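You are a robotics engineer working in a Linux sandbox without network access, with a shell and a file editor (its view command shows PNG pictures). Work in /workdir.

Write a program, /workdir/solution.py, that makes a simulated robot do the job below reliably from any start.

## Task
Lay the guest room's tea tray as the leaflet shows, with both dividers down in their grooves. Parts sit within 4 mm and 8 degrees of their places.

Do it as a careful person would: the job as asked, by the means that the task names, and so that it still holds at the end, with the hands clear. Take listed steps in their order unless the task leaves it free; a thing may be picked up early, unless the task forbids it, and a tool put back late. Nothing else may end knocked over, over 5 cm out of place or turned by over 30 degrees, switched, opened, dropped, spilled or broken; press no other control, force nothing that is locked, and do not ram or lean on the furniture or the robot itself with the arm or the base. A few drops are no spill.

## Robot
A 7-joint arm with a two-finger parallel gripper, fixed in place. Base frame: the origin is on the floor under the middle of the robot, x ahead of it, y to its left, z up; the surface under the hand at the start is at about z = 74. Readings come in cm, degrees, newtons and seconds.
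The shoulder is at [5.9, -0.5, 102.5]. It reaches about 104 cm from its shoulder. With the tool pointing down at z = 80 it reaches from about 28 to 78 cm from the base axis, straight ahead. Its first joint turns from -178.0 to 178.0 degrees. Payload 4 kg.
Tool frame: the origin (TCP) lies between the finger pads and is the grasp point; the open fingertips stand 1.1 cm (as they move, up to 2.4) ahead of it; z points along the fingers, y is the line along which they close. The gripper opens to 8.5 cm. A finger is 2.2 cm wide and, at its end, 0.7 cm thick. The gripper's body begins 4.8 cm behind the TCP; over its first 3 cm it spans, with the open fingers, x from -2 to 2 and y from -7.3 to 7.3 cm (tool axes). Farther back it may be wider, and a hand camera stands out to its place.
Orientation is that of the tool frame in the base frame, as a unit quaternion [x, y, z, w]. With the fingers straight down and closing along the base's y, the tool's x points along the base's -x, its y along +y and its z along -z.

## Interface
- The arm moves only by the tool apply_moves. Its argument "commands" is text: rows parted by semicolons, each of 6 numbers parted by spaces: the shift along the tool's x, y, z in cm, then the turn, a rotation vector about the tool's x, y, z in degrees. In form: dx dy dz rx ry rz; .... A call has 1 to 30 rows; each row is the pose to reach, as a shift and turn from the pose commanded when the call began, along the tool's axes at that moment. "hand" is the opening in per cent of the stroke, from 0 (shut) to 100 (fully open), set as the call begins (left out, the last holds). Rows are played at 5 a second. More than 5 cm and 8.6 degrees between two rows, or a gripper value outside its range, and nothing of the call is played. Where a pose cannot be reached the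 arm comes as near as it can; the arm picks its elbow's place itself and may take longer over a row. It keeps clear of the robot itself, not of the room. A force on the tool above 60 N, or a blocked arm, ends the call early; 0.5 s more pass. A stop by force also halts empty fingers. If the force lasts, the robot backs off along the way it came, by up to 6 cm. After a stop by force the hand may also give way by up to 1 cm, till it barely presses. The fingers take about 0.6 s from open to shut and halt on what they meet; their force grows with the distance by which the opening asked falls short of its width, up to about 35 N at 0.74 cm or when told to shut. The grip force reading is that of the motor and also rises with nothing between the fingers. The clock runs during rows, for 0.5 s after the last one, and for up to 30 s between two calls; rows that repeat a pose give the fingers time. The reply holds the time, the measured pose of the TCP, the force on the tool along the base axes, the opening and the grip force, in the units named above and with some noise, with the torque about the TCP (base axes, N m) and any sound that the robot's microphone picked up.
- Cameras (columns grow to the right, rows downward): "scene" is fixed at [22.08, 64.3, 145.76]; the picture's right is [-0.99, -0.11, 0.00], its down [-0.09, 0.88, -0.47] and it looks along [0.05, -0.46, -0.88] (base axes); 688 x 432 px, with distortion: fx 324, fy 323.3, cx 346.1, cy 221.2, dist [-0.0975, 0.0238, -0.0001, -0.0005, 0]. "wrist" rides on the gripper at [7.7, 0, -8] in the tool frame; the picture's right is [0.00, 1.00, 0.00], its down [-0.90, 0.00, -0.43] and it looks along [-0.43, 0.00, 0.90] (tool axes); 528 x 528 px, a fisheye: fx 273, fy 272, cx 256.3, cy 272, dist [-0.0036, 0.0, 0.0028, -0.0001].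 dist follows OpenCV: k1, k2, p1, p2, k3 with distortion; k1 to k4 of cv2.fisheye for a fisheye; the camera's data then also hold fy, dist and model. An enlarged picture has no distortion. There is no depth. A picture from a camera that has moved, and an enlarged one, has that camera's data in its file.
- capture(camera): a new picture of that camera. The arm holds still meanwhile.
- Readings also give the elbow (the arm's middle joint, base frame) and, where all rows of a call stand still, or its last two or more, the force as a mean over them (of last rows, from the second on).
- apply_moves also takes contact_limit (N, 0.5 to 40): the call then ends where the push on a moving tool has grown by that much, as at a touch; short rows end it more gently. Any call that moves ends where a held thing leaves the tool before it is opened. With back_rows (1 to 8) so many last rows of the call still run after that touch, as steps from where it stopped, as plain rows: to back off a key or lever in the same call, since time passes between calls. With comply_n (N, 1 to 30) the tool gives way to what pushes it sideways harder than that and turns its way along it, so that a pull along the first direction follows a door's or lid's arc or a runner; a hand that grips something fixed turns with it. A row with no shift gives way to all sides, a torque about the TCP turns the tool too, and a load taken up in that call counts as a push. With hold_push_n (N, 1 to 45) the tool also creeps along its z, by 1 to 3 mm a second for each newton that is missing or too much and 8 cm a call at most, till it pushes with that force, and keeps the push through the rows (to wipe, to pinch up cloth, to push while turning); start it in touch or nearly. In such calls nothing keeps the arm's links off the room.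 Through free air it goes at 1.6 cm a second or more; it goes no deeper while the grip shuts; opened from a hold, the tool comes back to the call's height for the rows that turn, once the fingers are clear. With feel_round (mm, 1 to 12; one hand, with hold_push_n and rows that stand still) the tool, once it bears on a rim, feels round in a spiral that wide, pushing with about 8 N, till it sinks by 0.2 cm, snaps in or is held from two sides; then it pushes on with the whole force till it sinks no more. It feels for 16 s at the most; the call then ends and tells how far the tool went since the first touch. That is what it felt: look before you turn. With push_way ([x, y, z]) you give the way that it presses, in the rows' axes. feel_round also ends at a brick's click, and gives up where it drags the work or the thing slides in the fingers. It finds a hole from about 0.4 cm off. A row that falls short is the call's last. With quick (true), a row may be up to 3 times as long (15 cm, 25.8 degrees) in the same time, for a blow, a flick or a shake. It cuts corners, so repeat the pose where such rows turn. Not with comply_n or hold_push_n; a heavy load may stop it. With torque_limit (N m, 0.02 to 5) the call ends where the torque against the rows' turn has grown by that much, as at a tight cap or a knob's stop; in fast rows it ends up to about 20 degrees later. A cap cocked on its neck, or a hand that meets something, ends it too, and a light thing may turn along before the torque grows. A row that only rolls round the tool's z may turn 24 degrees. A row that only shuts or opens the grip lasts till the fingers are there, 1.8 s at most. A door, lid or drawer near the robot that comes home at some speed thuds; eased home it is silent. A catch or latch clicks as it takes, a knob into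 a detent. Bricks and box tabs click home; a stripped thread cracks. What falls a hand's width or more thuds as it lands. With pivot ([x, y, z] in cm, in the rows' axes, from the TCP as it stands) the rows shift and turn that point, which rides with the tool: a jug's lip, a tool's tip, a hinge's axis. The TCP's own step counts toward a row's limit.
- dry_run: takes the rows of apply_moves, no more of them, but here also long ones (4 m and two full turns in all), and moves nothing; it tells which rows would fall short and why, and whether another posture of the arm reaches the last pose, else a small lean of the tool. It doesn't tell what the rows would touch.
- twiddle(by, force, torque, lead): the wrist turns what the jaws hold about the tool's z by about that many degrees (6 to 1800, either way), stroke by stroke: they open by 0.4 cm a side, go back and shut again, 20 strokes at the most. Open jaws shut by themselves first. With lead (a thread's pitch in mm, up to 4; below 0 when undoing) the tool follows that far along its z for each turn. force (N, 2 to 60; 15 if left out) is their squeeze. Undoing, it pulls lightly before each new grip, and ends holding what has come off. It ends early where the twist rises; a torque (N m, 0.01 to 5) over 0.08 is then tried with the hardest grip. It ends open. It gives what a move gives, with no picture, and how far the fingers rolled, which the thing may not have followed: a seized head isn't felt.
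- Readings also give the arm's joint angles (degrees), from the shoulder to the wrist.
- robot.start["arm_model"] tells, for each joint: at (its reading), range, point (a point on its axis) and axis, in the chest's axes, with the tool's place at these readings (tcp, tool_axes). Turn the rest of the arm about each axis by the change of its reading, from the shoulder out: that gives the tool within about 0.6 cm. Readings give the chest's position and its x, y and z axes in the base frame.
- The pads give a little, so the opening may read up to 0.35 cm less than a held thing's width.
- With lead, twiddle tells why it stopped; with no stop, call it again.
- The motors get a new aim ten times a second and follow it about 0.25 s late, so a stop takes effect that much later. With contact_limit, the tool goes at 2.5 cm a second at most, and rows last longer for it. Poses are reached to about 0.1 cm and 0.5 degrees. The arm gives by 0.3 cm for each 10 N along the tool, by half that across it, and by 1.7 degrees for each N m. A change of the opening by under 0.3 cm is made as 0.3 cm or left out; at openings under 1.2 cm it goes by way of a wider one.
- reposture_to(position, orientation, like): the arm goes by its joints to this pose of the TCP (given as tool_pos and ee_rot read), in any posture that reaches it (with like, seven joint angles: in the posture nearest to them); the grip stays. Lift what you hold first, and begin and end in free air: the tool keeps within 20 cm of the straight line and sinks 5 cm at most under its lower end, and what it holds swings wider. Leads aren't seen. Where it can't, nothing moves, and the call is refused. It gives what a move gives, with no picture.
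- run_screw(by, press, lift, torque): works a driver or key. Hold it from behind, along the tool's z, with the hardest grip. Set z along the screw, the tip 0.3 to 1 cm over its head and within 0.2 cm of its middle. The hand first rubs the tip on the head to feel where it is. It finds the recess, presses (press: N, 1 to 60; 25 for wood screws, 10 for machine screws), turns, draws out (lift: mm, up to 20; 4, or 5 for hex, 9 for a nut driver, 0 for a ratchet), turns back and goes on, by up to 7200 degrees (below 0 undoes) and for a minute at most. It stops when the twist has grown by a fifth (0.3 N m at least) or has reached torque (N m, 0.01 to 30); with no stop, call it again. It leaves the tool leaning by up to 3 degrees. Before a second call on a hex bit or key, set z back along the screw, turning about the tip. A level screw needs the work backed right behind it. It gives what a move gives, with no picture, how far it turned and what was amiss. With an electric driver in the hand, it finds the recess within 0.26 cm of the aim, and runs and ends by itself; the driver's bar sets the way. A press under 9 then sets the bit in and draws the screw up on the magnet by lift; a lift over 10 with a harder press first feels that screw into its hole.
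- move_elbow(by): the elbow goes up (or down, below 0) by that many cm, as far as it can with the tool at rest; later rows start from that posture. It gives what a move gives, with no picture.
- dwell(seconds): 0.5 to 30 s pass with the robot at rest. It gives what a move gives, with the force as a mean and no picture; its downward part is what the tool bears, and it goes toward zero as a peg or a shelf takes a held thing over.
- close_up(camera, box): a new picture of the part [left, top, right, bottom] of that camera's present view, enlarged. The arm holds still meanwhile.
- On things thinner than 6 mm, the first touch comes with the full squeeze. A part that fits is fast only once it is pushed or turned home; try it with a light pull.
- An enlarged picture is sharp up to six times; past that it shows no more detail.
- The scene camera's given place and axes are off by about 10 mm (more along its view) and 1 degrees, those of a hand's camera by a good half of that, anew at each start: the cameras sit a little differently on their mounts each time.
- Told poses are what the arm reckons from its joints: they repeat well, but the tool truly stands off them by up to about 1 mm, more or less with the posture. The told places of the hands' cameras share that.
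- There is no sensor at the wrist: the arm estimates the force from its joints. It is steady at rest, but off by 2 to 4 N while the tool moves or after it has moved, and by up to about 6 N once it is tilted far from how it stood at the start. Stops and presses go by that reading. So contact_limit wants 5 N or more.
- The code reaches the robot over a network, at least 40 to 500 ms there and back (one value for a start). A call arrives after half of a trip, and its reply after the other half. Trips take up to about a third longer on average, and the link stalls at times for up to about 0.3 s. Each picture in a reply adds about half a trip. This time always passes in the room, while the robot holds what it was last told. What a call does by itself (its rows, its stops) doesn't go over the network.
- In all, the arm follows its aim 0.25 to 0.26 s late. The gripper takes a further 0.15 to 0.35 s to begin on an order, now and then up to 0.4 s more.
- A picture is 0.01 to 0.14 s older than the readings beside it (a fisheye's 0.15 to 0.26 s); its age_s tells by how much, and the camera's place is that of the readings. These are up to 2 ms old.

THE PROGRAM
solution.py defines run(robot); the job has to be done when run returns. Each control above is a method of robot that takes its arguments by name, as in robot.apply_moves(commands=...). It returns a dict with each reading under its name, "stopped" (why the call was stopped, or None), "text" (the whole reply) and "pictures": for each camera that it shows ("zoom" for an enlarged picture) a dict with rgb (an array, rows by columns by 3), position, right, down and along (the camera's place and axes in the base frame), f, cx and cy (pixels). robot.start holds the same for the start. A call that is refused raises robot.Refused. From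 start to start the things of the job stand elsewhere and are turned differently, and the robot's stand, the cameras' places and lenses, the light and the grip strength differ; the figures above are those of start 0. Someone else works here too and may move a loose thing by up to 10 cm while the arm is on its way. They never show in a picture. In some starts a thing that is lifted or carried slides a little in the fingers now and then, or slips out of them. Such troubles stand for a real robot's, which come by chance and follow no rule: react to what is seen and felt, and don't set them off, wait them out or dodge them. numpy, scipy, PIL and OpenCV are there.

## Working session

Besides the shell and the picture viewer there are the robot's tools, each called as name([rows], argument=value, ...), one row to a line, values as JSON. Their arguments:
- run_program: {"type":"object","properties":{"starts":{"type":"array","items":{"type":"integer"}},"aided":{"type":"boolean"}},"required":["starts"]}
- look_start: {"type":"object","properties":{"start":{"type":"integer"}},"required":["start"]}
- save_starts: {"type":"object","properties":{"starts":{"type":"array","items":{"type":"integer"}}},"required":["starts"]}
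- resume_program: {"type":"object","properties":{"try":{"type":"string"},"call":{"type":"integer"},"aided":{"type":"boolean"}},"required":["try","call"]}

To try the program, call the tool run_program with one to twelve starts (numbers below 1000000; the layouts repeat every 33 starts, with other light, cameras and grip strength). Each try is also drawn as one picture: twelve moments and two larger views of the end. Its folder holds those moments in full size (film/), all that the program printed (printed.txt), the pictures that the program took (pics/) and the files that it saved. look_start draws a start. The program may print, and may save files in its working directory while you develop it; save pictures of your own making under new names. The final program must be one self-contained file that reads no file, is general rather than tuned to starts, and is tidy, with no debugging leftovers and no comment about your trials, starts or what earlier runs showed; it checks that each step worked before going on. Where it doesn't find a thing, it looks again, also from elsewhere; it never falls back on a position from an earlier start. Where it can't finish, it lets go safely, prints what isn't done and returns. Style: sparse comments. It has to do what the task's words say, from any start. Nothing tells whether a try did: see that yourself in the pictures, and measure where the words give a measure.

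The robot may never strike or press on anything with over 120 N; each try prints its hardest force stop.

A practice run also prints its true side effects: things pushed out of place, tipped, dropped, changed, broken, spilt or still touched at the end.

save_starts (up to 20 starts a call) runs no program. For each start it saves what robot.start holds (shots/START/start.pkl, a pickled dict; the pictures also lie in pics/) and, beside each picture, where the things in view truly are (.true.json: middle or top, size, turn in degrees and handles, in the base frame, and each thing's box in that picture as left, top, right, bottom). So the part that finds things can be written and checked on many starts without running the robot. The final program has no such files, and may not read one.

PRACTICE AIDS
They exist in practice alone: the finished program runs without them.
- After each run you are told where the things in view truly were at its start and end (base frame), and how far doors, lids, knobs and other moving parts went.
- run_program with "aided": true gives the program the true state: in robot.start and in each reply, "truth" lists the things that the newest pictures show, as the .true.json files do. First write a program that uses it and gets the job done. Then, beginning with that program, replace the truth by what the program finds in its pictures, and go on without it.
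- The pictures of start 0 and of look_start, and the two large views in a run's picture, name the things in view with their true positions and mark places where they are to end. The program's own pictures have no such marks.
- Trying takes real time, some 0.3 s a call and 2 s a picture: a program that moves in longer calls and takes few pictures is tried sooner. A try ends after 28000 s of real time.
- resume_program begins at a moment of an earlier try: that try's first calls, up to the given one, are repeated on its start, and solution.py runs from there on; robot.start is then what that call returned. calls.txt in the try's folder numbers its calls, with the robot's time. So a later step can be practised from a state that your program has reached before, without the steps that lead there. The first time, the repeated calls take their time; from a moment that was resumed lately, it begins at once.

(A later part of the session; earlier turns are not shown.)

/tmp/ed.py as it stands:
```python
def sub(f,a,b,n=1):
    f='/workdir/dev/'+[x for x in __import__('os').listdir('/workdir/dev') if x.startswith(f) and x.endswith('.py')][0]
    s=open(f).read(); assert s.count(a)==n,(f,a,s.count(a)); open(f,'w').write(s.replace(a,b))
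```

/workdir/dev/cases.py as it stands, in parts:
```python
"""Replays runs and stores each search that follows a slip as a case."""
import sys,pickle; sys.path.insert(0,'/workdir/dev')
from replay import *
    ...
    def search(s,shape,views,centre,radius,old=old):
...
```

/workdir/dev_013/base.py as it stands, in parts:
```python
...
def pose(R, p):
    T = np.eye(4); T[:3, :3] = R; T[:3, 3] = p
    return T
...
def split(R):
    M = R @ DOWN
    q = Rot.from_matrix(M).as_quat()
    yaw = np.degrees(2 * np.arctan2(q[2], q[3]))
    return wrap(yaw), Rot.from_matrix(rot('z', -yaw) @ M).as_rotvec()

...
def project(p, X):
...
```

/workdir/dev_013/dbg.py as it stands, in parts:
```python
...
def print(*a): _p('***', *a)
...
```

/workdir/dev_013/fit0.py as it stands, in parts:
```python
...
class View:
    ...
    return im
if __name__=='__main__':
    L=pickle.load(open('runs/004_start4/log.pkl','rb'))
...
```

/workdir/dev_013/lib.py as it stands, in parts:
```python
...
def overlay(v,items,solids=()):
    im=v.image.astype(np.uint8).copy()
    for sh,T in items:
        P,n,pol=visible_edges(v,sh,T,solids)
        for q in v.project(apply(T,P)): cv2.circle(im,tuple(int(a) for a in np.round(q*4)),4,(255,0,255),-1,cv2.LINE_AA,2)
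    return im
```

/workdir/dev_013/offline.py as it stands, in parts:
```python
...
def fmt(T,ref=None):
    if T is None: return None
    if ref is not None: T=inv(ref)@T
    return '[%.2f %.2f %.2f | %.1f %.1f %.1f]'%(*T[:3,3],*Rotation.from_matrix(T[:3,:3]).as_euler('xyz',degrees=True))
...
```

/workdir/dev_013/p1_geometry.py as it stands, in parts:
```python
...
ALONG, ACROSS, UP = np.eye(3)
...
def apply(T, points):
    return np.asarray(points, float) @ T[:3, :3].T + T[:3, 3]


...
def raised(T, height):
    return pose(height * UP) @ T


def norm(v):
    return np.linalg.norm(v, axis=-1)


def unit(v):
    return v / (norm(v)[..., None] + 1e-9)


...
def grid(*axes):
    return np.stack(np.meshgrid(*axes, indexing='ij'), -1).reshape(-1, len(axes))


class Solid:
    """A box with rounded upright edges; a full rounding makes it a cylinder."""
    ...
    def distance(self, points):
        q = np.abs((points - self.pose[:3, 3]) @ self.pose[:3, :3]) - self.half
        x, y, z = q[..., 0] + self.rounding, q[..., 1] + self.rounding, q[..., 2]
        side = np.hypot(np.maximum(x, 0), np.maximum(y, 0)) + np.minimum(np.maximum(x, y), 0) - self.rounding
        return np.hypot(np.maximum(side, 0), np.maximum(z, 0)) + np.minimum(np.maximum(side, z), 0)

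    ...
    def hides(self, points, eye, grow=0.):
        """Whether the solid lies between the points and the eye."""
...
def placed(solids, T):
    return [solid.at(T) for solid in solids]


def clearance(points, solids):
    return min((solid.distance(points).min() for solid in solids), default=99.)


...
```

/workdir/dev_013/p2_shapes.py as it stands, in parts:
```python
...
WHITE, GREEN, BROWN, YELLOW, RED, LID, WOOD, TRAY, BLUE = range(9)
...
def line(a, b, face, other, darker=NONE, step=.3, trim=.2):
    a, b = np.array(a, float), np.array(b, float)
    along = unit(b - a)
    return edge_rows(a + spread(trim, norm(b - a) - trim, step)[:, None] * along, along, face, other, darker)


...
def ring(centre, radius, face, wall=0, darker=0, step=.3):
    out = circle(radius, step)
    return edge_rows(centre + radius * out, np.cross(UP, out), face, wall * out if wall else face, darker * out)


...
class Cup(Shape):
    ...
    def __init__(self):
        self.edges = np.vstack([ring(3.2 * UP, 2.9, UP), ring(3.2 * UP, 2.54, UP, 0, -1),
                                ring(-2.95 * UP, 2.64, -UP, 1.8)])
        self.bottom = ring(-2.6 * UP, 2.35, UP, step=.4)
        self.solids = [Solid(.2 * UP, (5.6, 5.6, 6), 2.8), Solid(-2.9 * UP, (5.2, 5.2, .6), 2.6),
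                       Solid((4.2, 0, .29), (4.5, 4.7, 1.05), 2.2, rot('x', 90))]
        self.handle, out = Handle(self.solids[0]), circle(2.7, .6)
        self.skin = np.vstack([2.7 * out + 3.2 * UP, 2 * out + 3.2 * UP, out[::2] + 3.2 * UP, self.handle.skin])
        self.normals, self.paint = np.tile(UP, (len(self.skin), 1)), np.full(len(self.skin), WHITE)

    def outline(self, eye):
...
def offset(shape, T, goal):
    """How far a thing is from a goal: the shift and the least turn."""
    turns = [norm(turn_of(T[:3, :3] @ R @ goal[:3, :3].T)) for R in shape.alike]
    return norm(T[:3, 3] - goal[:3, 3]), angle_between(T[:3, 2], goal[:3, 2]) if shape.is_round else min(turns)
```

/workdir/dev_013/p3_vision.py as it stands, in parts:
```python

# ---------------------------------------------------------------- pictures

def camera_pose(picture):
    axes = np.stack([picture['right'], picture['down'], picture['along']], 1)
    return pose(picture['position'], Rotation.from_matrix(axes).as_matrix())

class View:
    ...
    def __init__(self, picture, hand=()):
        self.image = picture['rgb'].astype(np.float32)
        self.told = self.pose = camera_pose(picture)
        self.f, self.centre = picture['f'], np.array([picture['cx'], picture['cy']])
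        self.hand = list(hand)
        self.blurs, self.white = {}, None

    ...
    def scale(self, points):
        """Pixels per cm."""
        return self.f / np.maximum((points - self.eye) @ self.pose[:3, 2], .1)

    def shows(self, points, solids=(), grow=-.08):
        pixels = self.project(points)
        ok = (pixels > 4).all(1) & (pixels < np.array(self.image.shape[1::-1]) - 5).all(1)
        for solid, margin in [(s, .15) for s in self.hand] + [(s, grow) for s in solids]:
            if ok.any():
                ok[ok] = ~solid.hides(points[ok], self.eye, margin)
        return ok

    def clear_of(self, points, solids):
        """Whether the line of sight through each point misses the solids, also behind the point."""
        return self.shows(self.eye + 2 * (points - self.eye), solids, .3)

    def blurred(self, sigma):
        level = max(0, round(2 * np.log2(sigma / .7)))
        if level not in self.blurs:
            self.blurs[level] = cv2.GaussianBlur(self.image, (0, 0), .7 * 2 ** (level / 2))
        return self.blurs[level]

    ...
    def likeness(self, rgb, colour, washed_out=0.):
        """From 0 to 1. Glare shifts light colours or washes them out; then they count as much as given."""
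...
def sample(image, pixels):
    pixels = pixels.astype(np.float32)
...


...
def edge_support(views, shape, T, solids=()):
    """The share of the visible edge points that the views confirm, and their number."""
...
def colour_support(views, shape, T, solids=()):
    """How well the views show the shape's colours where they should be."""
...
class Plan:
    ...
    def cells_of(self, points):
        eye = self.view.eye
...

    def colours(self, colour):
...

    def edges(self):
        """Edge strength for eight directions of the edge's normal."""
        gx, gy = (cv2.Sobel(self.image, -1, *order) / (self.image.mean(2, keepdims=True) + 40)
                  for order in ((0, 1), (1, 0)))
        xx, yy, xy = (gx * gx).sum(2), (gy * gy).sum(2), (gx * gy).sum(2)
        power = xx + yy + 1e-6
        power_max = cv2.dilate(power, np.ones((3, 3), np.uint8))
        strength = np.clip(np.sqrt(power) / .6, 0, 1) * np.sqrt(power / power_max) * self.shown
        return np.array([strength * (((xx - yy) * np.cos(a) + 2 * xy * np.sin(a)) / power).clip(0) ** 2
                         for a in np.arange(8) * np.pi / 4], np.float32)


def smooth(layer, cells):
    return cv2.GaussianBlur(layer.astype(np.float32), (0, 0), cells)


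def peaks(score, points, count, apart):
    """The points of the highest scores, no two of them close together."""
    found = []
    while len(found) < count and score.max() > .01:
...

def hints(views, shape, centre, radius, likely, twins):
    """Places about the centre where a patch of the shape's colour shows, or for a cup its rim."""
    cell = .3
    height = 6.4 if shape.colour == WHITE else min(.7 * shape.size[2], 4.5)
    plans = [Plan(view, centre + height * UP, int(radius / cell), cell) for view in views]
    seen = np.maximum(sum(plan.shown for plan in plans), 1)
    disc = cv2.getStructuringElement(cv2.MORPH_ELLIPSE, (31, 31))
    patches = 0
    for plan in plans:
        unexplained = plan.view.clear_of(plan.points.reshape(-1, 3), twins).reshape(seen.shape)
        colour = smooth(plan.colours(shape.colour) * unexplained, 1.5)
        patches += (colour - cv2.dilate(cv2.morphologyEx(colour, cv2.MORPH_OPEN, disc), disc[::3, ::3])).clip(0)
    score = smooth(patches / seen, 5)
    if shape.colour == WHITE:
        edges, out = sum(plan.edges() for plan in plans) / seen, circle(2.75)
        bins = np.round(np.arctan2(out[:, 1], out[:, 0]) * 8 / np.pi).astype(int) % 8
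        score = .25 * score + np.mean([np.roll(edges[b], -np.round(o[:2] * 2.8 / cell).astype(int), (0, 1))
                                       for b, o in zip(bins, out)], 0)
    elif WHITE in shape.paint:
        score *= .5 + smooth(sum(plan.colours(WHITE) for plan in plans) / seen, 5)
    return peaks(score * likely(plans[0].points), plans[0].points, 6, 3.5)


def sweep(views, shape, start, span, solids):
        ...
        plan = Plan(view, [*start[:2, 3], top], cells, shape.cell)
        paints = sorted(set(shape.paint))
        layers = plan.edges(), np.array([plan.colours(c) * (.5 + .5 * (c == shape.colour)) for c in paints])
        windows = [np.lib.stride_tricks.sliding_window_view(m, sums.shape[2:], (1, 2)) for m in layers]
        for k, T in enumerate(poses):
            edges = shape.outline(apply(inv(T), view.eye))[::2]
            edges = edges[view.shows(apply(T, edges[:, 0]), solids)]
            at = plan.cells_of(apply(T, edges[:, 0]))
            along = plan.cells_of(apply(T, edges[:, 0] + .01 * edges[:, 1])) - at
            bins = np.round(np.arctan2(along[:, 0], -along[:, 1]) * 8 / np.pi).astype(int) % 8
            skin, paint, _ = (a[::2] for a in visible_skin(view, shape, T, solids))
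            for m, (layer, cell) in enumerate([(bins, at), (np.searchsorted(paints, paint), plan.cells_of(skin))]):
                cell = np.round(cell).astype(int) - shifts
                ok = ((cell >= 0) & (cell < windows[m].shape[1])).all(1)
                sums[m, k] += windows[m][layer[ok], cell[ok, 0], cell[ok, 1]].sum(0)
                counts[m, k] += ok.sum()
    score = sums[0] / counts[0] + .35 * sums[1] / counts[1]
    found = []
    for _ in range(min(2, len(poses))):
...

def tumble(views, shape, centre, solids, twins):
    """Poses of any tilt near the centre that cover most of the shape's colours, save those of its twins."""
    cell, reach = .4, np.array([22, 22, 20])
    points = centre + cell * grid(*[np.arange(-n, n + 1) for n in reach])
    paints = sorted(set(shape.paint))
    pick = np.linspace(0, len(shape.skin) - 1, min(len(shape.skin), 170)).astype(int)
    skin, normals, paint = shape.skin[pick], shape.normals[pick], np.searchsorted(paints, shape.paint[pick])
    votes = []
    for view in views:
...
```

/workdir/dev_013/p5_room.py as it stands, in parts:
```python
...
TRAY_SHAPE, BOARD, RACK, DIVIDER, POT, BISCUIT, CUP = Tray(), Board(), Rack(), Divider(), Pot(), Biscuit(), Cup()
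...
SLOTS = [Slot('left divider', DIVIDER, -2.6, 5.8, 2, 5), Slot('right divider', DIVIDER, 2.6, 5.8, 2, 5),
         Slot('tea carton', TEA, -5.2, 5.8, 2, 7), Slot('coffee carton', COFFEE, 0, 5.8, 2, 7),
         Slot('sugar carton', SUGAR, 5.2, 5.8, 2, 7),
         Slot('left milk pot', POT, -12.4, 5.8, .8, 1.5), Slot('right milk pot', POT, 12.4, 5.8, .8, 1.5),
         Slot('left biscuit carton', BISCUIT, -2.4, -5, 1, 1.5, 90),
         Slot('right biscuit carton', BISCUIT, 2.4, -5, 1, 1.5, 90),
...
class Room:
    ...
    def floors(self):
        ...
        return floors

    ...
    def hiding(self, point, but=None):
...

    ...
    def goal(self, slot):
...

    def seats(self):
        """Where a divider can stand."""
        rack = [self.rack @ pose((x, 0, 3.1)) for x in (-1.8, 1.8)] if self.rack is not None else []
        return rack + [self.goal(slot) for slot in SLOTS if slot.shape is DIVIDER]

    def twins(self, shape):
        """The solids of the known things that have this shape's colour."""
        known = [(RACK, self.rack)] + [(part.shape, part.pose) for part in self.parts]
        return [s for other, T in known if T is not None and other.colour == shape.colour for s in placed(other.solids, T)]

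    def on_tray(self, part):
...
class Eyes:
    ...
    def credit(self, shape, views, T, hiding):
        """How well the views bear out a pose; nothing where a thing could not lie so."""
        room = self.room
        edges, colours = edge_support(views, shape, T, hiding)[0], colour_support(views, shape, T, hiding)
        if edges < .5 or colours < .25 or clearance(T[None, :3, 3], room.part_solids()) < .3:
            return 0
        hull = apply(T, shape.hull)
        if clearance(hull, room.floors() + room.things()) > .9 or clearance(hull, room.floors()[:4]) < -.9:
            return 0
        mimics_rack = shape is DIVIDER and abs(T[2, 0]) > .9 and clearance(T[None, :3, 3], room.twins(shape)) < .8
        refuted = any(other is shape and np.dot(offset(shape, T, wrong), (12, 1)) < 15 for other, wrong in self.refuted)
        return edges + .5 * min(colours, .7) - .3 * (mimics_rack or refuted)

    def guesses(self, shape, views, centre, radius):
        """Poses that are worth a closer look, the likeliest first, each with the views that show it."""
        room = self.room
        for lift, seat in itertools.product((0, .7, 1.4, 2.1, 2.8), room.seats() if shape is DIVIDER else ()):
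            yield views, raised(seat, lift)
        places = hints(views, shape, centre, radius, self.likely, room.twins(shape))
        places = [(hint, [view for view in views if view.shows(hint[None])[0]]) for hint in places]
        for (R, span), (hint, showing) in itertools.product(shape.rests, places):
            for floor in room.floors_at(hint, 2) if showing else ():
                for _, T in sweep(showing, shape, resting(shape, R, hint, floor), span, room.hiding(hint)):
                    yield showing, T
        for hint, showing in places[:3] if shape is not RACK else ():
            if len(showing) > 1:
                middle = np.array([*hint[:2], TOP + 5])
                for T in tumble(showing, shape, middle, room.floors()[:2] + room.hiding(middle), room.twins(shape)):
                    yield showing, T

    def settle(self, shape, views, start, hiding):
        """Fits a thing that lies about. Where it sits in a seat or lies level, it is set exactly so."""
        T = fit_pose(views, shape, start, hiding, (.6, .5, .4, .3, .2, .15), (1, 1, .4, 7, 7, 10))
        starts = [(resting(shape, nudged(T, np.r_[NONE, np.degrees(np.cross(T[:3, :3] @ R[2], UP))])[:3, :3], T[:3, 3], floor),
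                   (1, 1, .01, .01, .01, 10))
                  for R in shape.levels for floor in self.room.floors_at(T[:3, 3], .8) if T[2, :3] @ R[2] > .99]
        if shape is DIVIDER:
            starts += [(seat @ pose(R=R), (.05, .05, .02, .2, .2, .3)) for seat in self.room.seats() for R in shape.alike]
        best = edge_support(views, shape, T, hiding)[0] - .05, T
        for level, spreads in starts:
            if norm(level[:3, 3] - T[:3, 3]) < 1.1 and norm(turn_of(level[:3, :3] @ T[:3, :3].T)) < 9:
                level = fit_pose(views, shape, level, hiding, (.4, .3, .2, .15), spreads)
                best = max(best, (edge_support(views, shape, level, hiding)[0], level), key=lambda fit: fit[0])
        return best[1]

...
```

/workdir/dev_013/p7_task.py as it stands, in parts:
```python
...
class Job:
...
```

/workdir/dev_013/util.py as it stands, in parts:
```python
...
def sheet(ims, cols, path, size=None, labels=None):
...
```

```bash
cd /workdir; OMP_NUM_THREADS=1 python3 dev/cases.py 009_start3; ls dev/cases; cat > dev/tc.py <<'EOF'
import sys,glob,time; sys.path.insert(0,'/workdir/dev')
from offline import *
def load(f):
    d=pickle.load(open(f,'rb'))
    class R: start=d['start']
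    j=Job(R); r=j.room; r.tray,r.board,r.rack=d['tray'],d['board'],d['rack']
    for p,(n,T,s) in zip(r.parts,d['parts']): p.pose=T; p.slot=next((x for x in SLOTS if x.name==s),None)
    vs=[]
    for w in d['views']:
        v=View.__new__(View); v.image=cv2.imdecode(w['png'],1).astype(np.float32); v.told=v.pose=w['pose']; v.f=w['f']; v.centre=w['centre']; v.white=w['white']; v.blurs={}
        v.hand=[Solid(a[:3,3],2*b,c,a[:3,:3]) for a,b,c in w['hand']]; vs.append(v)
    return d,j,vs,next(p.shape for p in r.parts if p.shape.name==d['name'])
def crop(v,items,at,solids=(),half=9,size=320):
    im=overlay(v,items,solids); c=v.project(at); h=half*v.scale(at)
    M=np.array([[size/2/h,0,size/2-c[0]*size/2/h],[0,size/2/h,size/2-c[1]*size/2/h]]); return cv2.warpAffine(im,M,(size,size))
if __name__=='__main__':
    ims,labs=[],[]
    for f in sorted(sum([glob.glob(f'/workdir/dev/cases/*{a}*') for a in sys.argv[2:] or ['']],[])):
        d,j,vs,sh=load(f); e=j.eyes; r=j.room; t=time.time()
        T=e.search(sh,vs,d['centre'],d['radius']); t=time.time()-t
        msg=''
        if T is not None:
            H=r.hiding(T[:3,3]); msg='e %.2f c %.2f'%(edge_support(vs,sh,T,H)[0],colour_support(vs,sh,T,H))
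            if d['found'] is not None: msg+=' was off %.1f %.0f'%offset(sh,T,d['found'])
        print(f.split('/')[-1][:-4],sh.name,fmt(T,r.tray),msg,'%.0fs'%t,flush=True)
        for v in vs[::2]: ims.append(crop(v,[(sh,T)] if T is not None else [],T[:3,3] if T is not None else d['centre']+3*UP,r.hiding(T[:3,3]) if T is not None else (),size=240)); labs.append(f.split('/')[-1][:-4])
    sheet(ims,8,sys.argv[1],None,labs)
EOF
OMP_NUM_THREADS=1 python3 dev/tc.py /tmp/a.png
```

```text
009_start3 275 biscuit carton True
009_start3_275.pkl
009_start7_026.pkl
010_start2_141.pkl
010_start6_239.pkl
010_start7_065.pkl
013_start0_029.pkl
013_start0_126.pkl
013_start0_212.pkl
013_start11_067.pkl
013_start11_170.pkl
013_start11_246.pkl
013_start14_029.pkl
013_start14_086.pkl
013_start14_257.pkl
013_start1_048.pkl
013_start1_105.pkl
013_start1_206.pkl
013_start3_067.pkl
013_start3_142.pkl
013_start3_400.pkl
013_start7_048.pkl
013_start7_086.pkl
013_start7_239.pkl
009_start3_275 biscuit carton [13.69 -1.84 3.05 | 173.3 85.1 -8.1] e 0.68 c 0.70 was off 17.1 88 5s
009_start7_026 divider None  1s
010_start2_141 milk pot [18.31 -6.76 1.25 | 0.0 0.0 45.1] e 0.92 c 0.88 was off 0.0 0 0s
010_start6_239 cup [30.76 7.97 3.81 | -4.7 22.8 -149.7] e 0.90 c 0.99 was off 0.0 1 15s
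010_start7_065 tea carton [29.51 -3.57 4.39 | 0.0 0.0 92.0] e 0.91 c 0.81 was off 0.0 0 1s
013_start0_029 divider [-14.81 7.26 1.70 | 28.9 90.0 -150.4] e 0.95 c 0.51 was off 0.0 0 2s
013_start0_126 sugar carton [16.20 2.89 3.02 | 162.2 73.9 -179.9] e 0.93 c 0.98 was off 0.0 0 5s
013_start0_212 milk pot [12.41 5.73 1.96 | -0.7 1.0 45.1] e 0.94 c 0.84 was off 0.0 0 0s
013_start11_067 tea carton [3.47 18.42 2.37 | 105.7 -0.9 -0.7] e 0.92 c 0.86 was off 0.0 0 7s
013_start11_170 coffee carton [-23.04 -6.46 4.39 | -0.0 0.0 -170.8] e 0.94 c 0.93 was off 0.0 0 1s
013_start11_246 milk pot [17.70 -0.46 1.69 | 0.0 80.0 -4.4] e 0.89 c 0.89 was off 0.0 0 1s
013_start14_029 divider [-2.57 5.62 5.80 | -34.8 -2.0 -179.4] e 0.95 c 0.75 was off 0.0 0 7s
013_start14_086 tea carton [14.56 2.02 3.80 | 90.0 0.0 52.8] e 0.87 c 0.80 was off 0.0 0 10s
013_start14_257 cup [-17.41 -2.93 3.20 | 90.0 -65.0 -176.6] e 0.56 c 0.94 was off 0.0 0 16s
013_start1_048 divider [1.39 5.83 5.69 | -39.7 2.2 178.1] e 0.95 c 0.70 was off 0.0 0 6s
013_start1_105 coffee carton [-21.50 7.84 3.70 | -86.7 90.0 93.2] e 0.45 c 0.55 was off 0.0 0 14s
013_start1_206 milk pot [-16.38 8.31 1.70 | -0.0 80.0 -179.9] e 0.91 c 0.77 was off 0.0 0 1s
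013_start3_067 tea carton [21.99 0.13 1.71 | 111.8 90.0 112.2] e 0.90 c 0.88 was off 0.0 0 3s
013_start3_142 coffee carton None  20s
013_start3_400 cup [-13.38 -7.48 4.71 | -0.0 -0.0 -137.4] e 0.89 c 0.92 was off 0.0 0 4s
013_start7_048 divider [-10.87 7.08 1.70 | -9.2 90.0 171.1] e 0.94 c 0.56 was off 0.0 0 2s
013_start7_086 tea carton [-6.71 -6.25 3.20 | 157.0 90.0 168.7] e 0.90 c 0.84 was off 0.0 0 4s
013_start7_239 biscuit carton [-14.22 -4.24 2.40 | 0.0 -0.0 83.0] e 0.91 c 0.86 was off 0.0 0 1s
```

View /tmp/a.png

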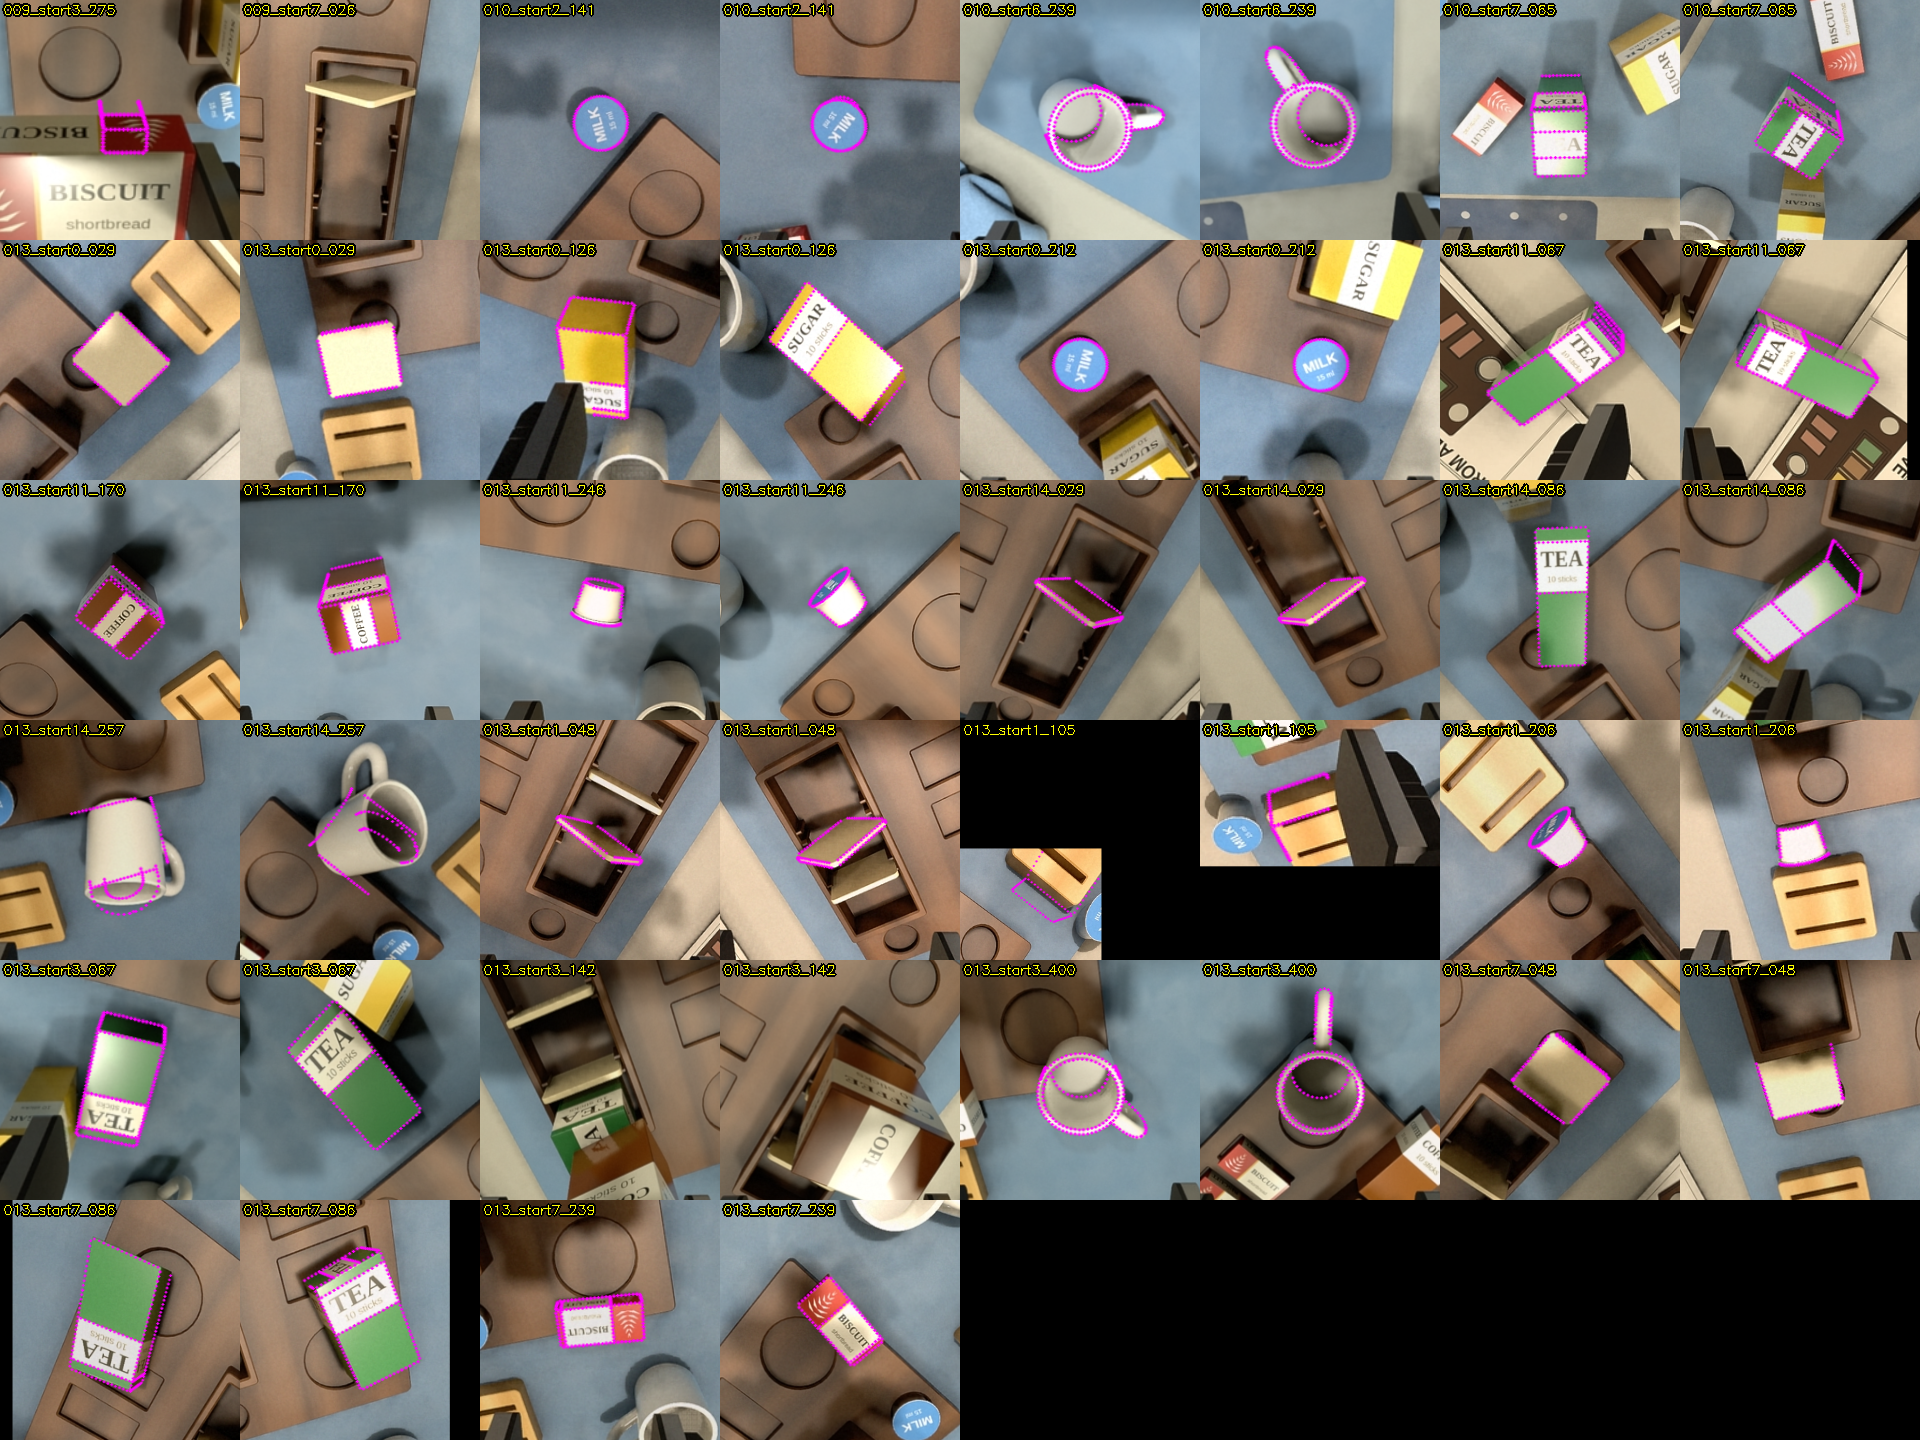

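```bash
cd /workdir; rm dev/cases/009_start3_275.pkl; cat > /tmp/e1.py <<'EOF'
import sys,re; sys.path.insert(0,'/tmp')
from ed import sub
f='/workdir/dev/p3_vision.py'; s=open(f).read()
a=s.index('def tumble(')
s=s[:a]+'''def tumble(views, shape, centre, span, solids):
    """Poses of any tilt within the span of the centre that account best for the colours and edges seen."""
    cell, paints = .5, sorted(set(shape.paint))
    reach = np.ceil((span + norm(shape.hull).max()) / cell).astype(int)
    voxels = centre + cell * grid(*[np.arange(-n, n + 1) for n in reach])
    buried = np.min([solid.distance(voxels) for solid in solids], 0) < -.8
    pick = np.linspace(0, len(shape.skin) - 1, min(len(shape.skin), 140)).astype(int)
    edges = shape.edges[np.linspace(0, len(shape.edges) - 1, 110).astype(int)]
    points, skin = np.vstack([shape.skin[pick], edges[:, 0]]), len(pick)
    faces = np.stack([np.vstack([shape.normals[pick], edges[:, k]]) for k in (2, 3)])
    colour_layers = 8 + np.searchsorted(paints, shape.paint[pick])
    shown = [view.shows(voxels, solids) for view in views]

    def evidence(view, blur):
        small = view.blurred(1.4)[::COARSE, ::COARSE]
        lines = [2.2 * blur * smooth(layer, blur) for layer in edge_layers(small)]
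        return np.array([line.clip(0, 1) - .3 - .1 * blur for line in lines]
                        + [view.likeness(small, colour, .6) * (.3 + .7 * view.news) - .35 for colour in paints], np.float32)

    def scores(turns, places, layers):
        R, total = turns.as_matrix().astype(np.float32), 0
        world = points.astype(np.float32) @ R.transpose(0, 2, 1) + (places - centre)[:, None].astype(np.float32)
        voxel = np.ravel_multi_index((np.rint(world / cell).astype(int) + reach).T, 2 * reach + 1, mode='clip').T
        for view, mask, layer in zip(views, shown, layers):
            axes = view.pose[:3, :3].astype(np.float32)
            seen = (world + (centre - view.eye).astype(np.float32)) @ axes
            flat = seen[..., :2] / seen[..., 2:]
            along = edges[:, 1].astype(np.float32) @ (R.transpose(0, 2, 1) @ axes)
            along = along[..., :2] - flat[:, skin:] * along[..., 2:]
            which = np.c_[np.tile(colour_layers, (len(R), 1)), normal_bins(along[..., ::-1])]
            column, row = np.rint((flat * view.f + view.centre) / COARSE).astype(int).transpose(2, 0, 1)
            facing = ((unit(view.eye - places)[:, None] @ R)[:, 0] @ faces.transpose(0, 2, 1)).max(0)
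            weight = np.c_[facing[:, :skin].clip(0), (facing[:, skin:] > .15) * np.hypot(*along.T).T.clip(0, 1)]
            votes = layer.ravel()[np.ravel_multi_index((which, row, column), layer.shape, mode='clip')]
            total += (votes * weight * mask[voxel] - .15 * buried[voxel]).sum(1)
        return total

    rng, kept, brood = np.random.default_rng(0), 100, 16
    turns, places = Rotation.from_quat(rng.normal(size=(8000, 4))), centre + rng.uniform(-1, 1, (8000, 3)) * span
    best = scores(turns, places, [evidence(view, 3) for view in views]).argsort()[-kept:]
    for step in np.geomspace(1, .1, 20):
        parents = np.repeat(best, brood)
        change = step * rng.normal(size=(len(parents), 6)) * (np.arange(len(parents)) % brood > 0)[:, None]
        turns, places = Rotation.from_rotvec(.35 * change[:, 3:]) * turns[parents], places[parents] + .8 * change[:, :3]
        score = scores(turns, places, [evidence(view, .8 + 2 * step) for view in views])
        best = score.reshape(kept, brood).argmax(1) + brood * np.arange(kept)
    found = []
    for k in best[np.argsort(-score[best])]:
        T = pose(places[k], turns[k].as_matrix())
        if all(np.dot(offset(shape, T, other), (12, 1)) > 15 for other in found):
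            found.append(T)
    return found[:8]
'''
open(f,'w').write(s)
sub('p3','''    def edges(self):
        """Edge strength for eight directions of the edge's normal."""
        gx, gy = (cv2.Sobel(self.image, -1, *order) / (self.image.mean(2, keepdims=True) + 40)
                  for order in ((0, 1), (1, 0)))
        xx, yy, xy = (gx * gx).sum(2), (gy * gy).sum(2), (gx * gy).sum(2)
        power = xx + yy + 1e-6
        power_max = cv2.dilate(power, np.ones((3, 3), np.uint8))
        strength = np.clip(np.sqrt(power) / .6, 0, 1) * np.sqrt(power / power_max) * self.shown
        return np.array([strength * (((xx - yy) * np.cos(a) + 2 * xy * np.sin(a)) / power).clip(0) ** 2
                         for a in np.arange(8) * np.pi / 4], np.float32)
''','''    def edges(self):
        return edge_layers(self.image) * self.shown


def edge_layers(image):
    """Edge strength for eight directions of the edge's normal."""
    gx, gy = (cv2.Sobel(image, -1, *order) / (image.mean(2, keepdims=True) + 40) for order in ((0, 1), (1, 0)))
    xx, yy, xy = (gx * gx).sum(2), (gy * gy).sum(2), (gx * gy).sum(2)
    power = xx + yy + 1e-6
    power_max = cv2.dilate(power, np.ones((3, 3), np.uint8))
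    strength = np.clip(np.sqrt(power) / .6, 0, 1) * np.sqrt(power / power_max)
    return np.array([strength * (((xx - yy) * np.cos(a) + 2 * xy * np.sin(a)) / power).clip(0) ** 2
                     for a in np.arange(8) * np.pi / 4], np.float32)


def normal_bins(along):
    """The layers of the edges that run in these directions, given in rows and columns."""
    return np.rint(np.arctan2(along[..., 0], -along[..., 1]) * 8 / np.pi).astype(int) % 8
''')
sub('p3','''            along = plan.cells_of(apply(T, edges[:, 0] + .01 * edges[:, 1])) - at
            bins = np.round(np.arctan2(along[:, 0], -along[:, 1]) * 8 / np.pi).astype(int) % 8
''','''            bins = normal_bins(plan.cells_of(apply(T, edges[:, 0] + .01 * edges[:, 1])) - at)
''')
sub('p3','''    def clear_of(self, points, solids):
        """Whether the line of sight through each point misses the solids, also behind the point."""
        return self.shows(self.eye + 2 * (points - self.eye), solids, .3)
''','''    def discount(self, known):
        """Notes how far each pixel is news: not the colour of a known thing on its line of sight."""
        small = self.blurred(1.4)[::COARSE, ::COARSE]
        pixels = COARSE * grid(*map(np.arange, small.shape[:2]))[:, ::-1]
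        ends = apply(self.pose, 80 * np.c_[(pixels - self.centre) / self.f, np.ones(len(pixels))])
        self.news = np.ones(small.shape[:2], np.float32)
        for shape, T in known:
            covered = np.any([solid.hides(ends, self.eye, .3) for solid in placed(shape.solids, T)], 0)
            covered = covered.reshape(self.news.shape)
            for colour in set(shape.paint):
                self.news[covered] *= 1 - self.likeness(small[covered], colour, 1)
''')
sub('p3',"self.blurs, self.white = {}, None","self.blurs, self.white, self.news = {}, None, None")
sub('p3','''# ---------------------------------------------------------------- pictures
''','''# ---------------------------------------------------------------- pictures

COARSE = 3

''')
sub('p3','def hints(views, shape, centre, radius, likely, twins):','def hints(views, shape, centre, radius, likely):')
sub('p3','''    patches = 0
    for plan in plans:
        unexplained = plan.view.clear_of(plan.points.reshape(-1, 3), twins).reshape(seen.shape)
        colour = smooth(plan.colours(shape.colour) * unexplained, 1.5)
        patches += (colour - cv2.dilate(cv2.morphologyEx(colour, cv2.MORPH_OPEN, disc), disc[::3, ::3])).clip(0)
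    score = smooth(patches / seen, 5)
''','''
    def patches(colour):
        total = 0
        for plan in plans:
            layer = smooth(plan.colours(colour), 1.5)
            layer -= cv2.dilate(cv2.morphologyEx(layer, cv2.MORPH_OPEN, disc), disc[::3, ::3])
            total += layer.clip(0) * sample(plan.view.news, plan.view.project(plan.points) / COARSE)
        return smooth(total / seen, 5)

    score = patches(shape.colour)
''')
sub('p3','''        bins = np.round(np.arctan2(out[:, 1], out[:, 0]) * 8 / np.pi).astype(int) % 8
''','''        bins = normal_bins(np.cross(UP, out))
''')
sub('p3','''        score *= .5 + smooth(sum(plan.colours(WHITE) for plan in plans) / seen, 5)
''','''        score = (score + .1) * (patches(WHITE) + .3) - .03
''')
sub('p5','''    def twins(self, shape):
        """The solids of the known things that have this shape's colour."""
        known = [(RACK, self.rack)] + [(part.shape, part.pose) for part in self.parts]
        return [s for other, T in known if T is not None and other.colour == shape.colour for s in placed(other.solids, T)]
''','''    def known(self):
        things = [(TRAY_SHAPE, self.tray), (RACK, self.rack)] + [(part.shape, part.pose) for part in self.parts]
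        return [(shape, T) for shape, T in things if T is not None]
''')
sub('p5','''    def seats(self):
        """Where a divider can stand."""
        rack = [self.rack @ pose((x, 0, 3.1)) for x in (-1.8, 1.8)] if self.rack is not None else []
        return rack + [self.goal(slot) for slot in SLOTS if slot.shape is DIVIDER]
''','''    def seats(self, shape):
        """The grooves and wells that take a thing of this shape."""
        rack = [self.rack @ pose((x, 0, 3.1)) for x in (-1.8, 1.8) if self.rack is not None and shape is DIVIDER]
        return rack + [self.goal(slot) for slot in SLOTS if type(slot.shape) is type(shape)]
''')
sub('p5','''        mimics_rack = shape is DIVIDER and abs(T[2, 0]) > .9 and clearance(T[None, :3, 3], room.twins(shape)) < .8
''','''        mimics_rack = shape is DIVIDER and abs(T[2, 0]) > .9 and clearance(T[None, :3, 3], room.floors()[4:]) < .8
''')
sub('p5','''        for lift, seat in itertools.product((0, .7, 1.4, 2.1, 2.8), room.seats() if shape is DIVIDER else ()):
            yield views, raised(seat, lift)
        places = hints(views, shape, centre, radius, self.likely, room.twins(shape))
''','''        for lift, seat in itertools.product((0, .7, 1.4, 2.1, 2.8) if shape is DIVIDER else [0], room.seats(shape)):
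            yield views, raised(seat, lift)
        for view in views:
            view.discount(room.known())
        places = hints(views, shape, centre, radius, self.likely)
''')
sub('p5','''                for T in tumble(showing, shape, middle, room.floors()[:2] + room.hiding(middle), room.twins(shape)):
''','''                for T in tumble(showing, shape, middle, np.array([3, 3, 5]), room.floors()[:2] + room.hiding(middle)):
''')
sub('p5','for seat in self.room.seats() for R','for seat in self.room.seats(shape) for R')
sub('p2',"self.edges = np.vstack([ring(3.2 * UP, 2.9, UP), ","self.edges = np.vstack([ring(3.2 * UP, 2.9, UP, 1), ")
sub('p2','''        self.skin = np.vstack([2.7 * out + 3.2 * UP, 2 * out + 3.2 * UP, out[::2] + 3.2 * UP, self.handle.skin])
        self.normals, self.paint = np.tile(UP, (len(self.skin), 1)), np.full(len(self.skin), WHITE)
''','''        mouth = np.vstack([2.7 * out, 2 * out, out[::2]]) + 3.2 * UP
        wall = np.vstack([2.7 * out + z * UP for z in (-2, 0, 2)])
        self.skin = np.vstack([mouth, wall, 2 * out - 3.2 * UP, self.handle.skin])
        self.normals = np.vstack([np.tile(UP, (len(mouth), 1)), out, out, out, np.tile(-UP, (len(out), 1)), self.handle.normals])
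        self.paint = np.full(len(self.skin), WHITE)
''')
EOF
python3 /tmp/e1.py; cat > /tmp/tt.py <<'EOF'
import sys; sys.path.insert(0,'/workdir/dev')
from tc import *
# tumble alone, about the true place with an offset
for f in sorted(sum([glob.glob(f'/workdir/dev/cases/*{a}*') for a in sys.argv[1:] or ['']],[])):
    d,j,vs,sh=load(f); e=j.eyes; r=j.room
    if len(vs)<2: continue
    for v in vs: v.discount(r.known())
    c=d['centre']+5*UP
    if d['found'] is not None and 'start1_105' not in f: c[:2]=d['found'][:2,3]+[1.5,-1.5]
    span=np.array([3,3,5])
    if 'start3_142' in f: c=c+4*UP; span=np.array([3,3,8])
    t=time.time(); Ts=tumble(vs,sh,c,span,r.floors()[:2]+r.hiding(c)); t=time.time()-t
    out=[]
    for T in Ts:
        H=r.hiding(T[:3,3]); S=e.settle(sh,vs,T,H); out.append((e.credit(sh,vs,S,H),edge_support(vs,sh,S,H)[0],S))
    b=max(out,key=lambda o:o[0])
    print(f.split('/')[-1][:-4],sh.name,' '.join('%.2f'%o[0] for o in out),fmt(b[2],r.tray),'e %.2f'%b[1],d['found'] is not None and 'off %.1f %.0f'%offset(sh,b[2],d['found']),'%.1fs'%t,flush=True)
EOF
OMP_NUM_THREADS=1 python3 /tmp/tt.py
```

```text
010_start2_141 milk pot 1.26 1.27 1.27 1.27 0.00 0.00 [18.32 -6.76 1.25 | -0.0 -0.0 -142.4] e 0.92 off 0.0 0 2.6s
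010_start6_239 cup 1.24 1.11 1.10 1.11 1.12 1.10 1.08 1.17 [30.77 7.98 3.81 | -4.8 23.1 -149.6] e 0.89 off 0.0 1 2.7s
010_start7_065 tea carton 1.26 1.26 1.03 1.04 1.01 1.02 1.26 0.78 [29.51 -3.57 4.39 | 0.0 0.0 92.1] e 0.91 off 0.0 0 2.9s
013_start0_029 divider 1.21 1.21 1.21 1.21 1.21 1.21 0.83 0.87 [-14.81 7.26 1.70 | 28.8 90.0 -150.5] e 0.95 off 0.0 0 2.7s
013_start0_126 sugar carton 1.28 1.28 1.28 1.28 1.28 1.07 1.28 0.99 [16.20 2.89 3.02 | 162.1 73.9 180.0] e 0.93 off 0.0 0 2.8s
013_start0_212 milk pot 1.29 1.29 1.29 1.29 1.29 1.29 0.00 [12.41 5.73 1.98 | -1.1 0.9 29.0] e 0.94 off 0.0 0 2.6s
013_start11_067 tea carton 1.27 1.02 1.27 1.04 1.03 1.05 1.27 1.06 [3.47 18.42 2.38 | 105.8 -0.9 -0.7] e 0.92 off 0.0 0 2.9s
013_start11_170 coffee carton 1.29 1.29 1.10 1.07 1.10 1.02 0.82 1.13 [-23.04 -6.46 4.39 | 0.0 -0.0 9.2] e 0.94 off 0.0 0 3.0s
013_start11_246 milk pot 1.25 1.04 0.98 1.02 1.06 1.25 0.00 1.00 [17.70 -0.47 1.69 | 0.0 80.0 -4.3] e 0.90 off 0.0 0 2.6s
013_start14_029 divider 1.30 1.16 1.17 0.00 1.07 1.10 1.04 0.00 [-2.56 5.62 5.81 | 34.8 2.0 0.6] e 0.95 off 0.0 0 2.7s
013_start14_086 tea carton 1.23 1.23 1.22 1.23 1.23 0.00 0.91 0.88 [14.57 2.02 3.80 | -90.0 -0.0 -127.2] e 0.88 off 0.0 0 2.9s
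013_start14_257 cup 1.26 1.20 1.23 1.22 1.20 1.15 1.14 1.22 [-18.15 -3.01 3.69 | 36.3 26.5 -132.1] e 0.91 off 0.9 102 2.9s
013_start1_048 divider 1.30 1.13 0.81 1.30 0.96 0.85 1.00 1.01 [1.39 5.83 5.69 | -140.4 -2.2 -1.9] e 0.95 off 0.0 0 3.0s
013_start1_105 coffee carton 1.27 1.17 1.12 1.02 0.80 0.85 1.26 0.77 [-0.27 5.87 6.40 | -0.0 -0.0 178.0] e 0.92 off 21.5 90 3.4s
013_start1_206 milk pot 1.27 1.04 1.01 1.00 1.10 1.01 0.95 1.03 [-16.38 8.32 1.70 | 78.5 29.5 -95.8] e 0.92 off 0.0 0 2.9s
013_start3_067 tea carton 1.25 1.25 1.25 1.25 1.25 0.90 0.92 0.93 [21.99 0.13 1.71 | -106.6 -90.0 -73.0] e 0.90 off 0.0 0 3.1s
013_start3_142 coffee carton 1.23 0.00 0.74 0.69 0.00 0.00 0.00 0.00 [-6.40 4.68 15.21 | -0.0 0.2 7.5] e 0.88 False 3.4s
013_start3_400 cup 1.24 1.24 1.24 1.24 1.25 1.17 1.17 1.15 [-13.38 -7.48 4.71 | -0.0 -0.0 -137.4] e 0.90 off 0.0 0 3.0s
013_start7_048 divider 1.22 1.06 0.98 1.07 1.07 0.94 0.83 0.81 [-10.87 7.08 1.70 | -171.1 -90.0 -8.7] e 0.94 off 0.0 0 2.8s
013_start7_086 tea carton 1.26 1.06 1.26 1.06 0.93 0.97 1.25 0.93 [-6.71 -6.25 3.20 | 157.2 90.0 168.8] e 0.91 off 0.0 0 3.0s
013_start7_239 biscuit carton 1.24 1.26 1.27 1.24 1.00 1.10 1.03 1.10 [-14.22 -4.23 2.40 | 0.0 -0.0 83.0] e 0.92 off 0.0 0 3.0s
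```

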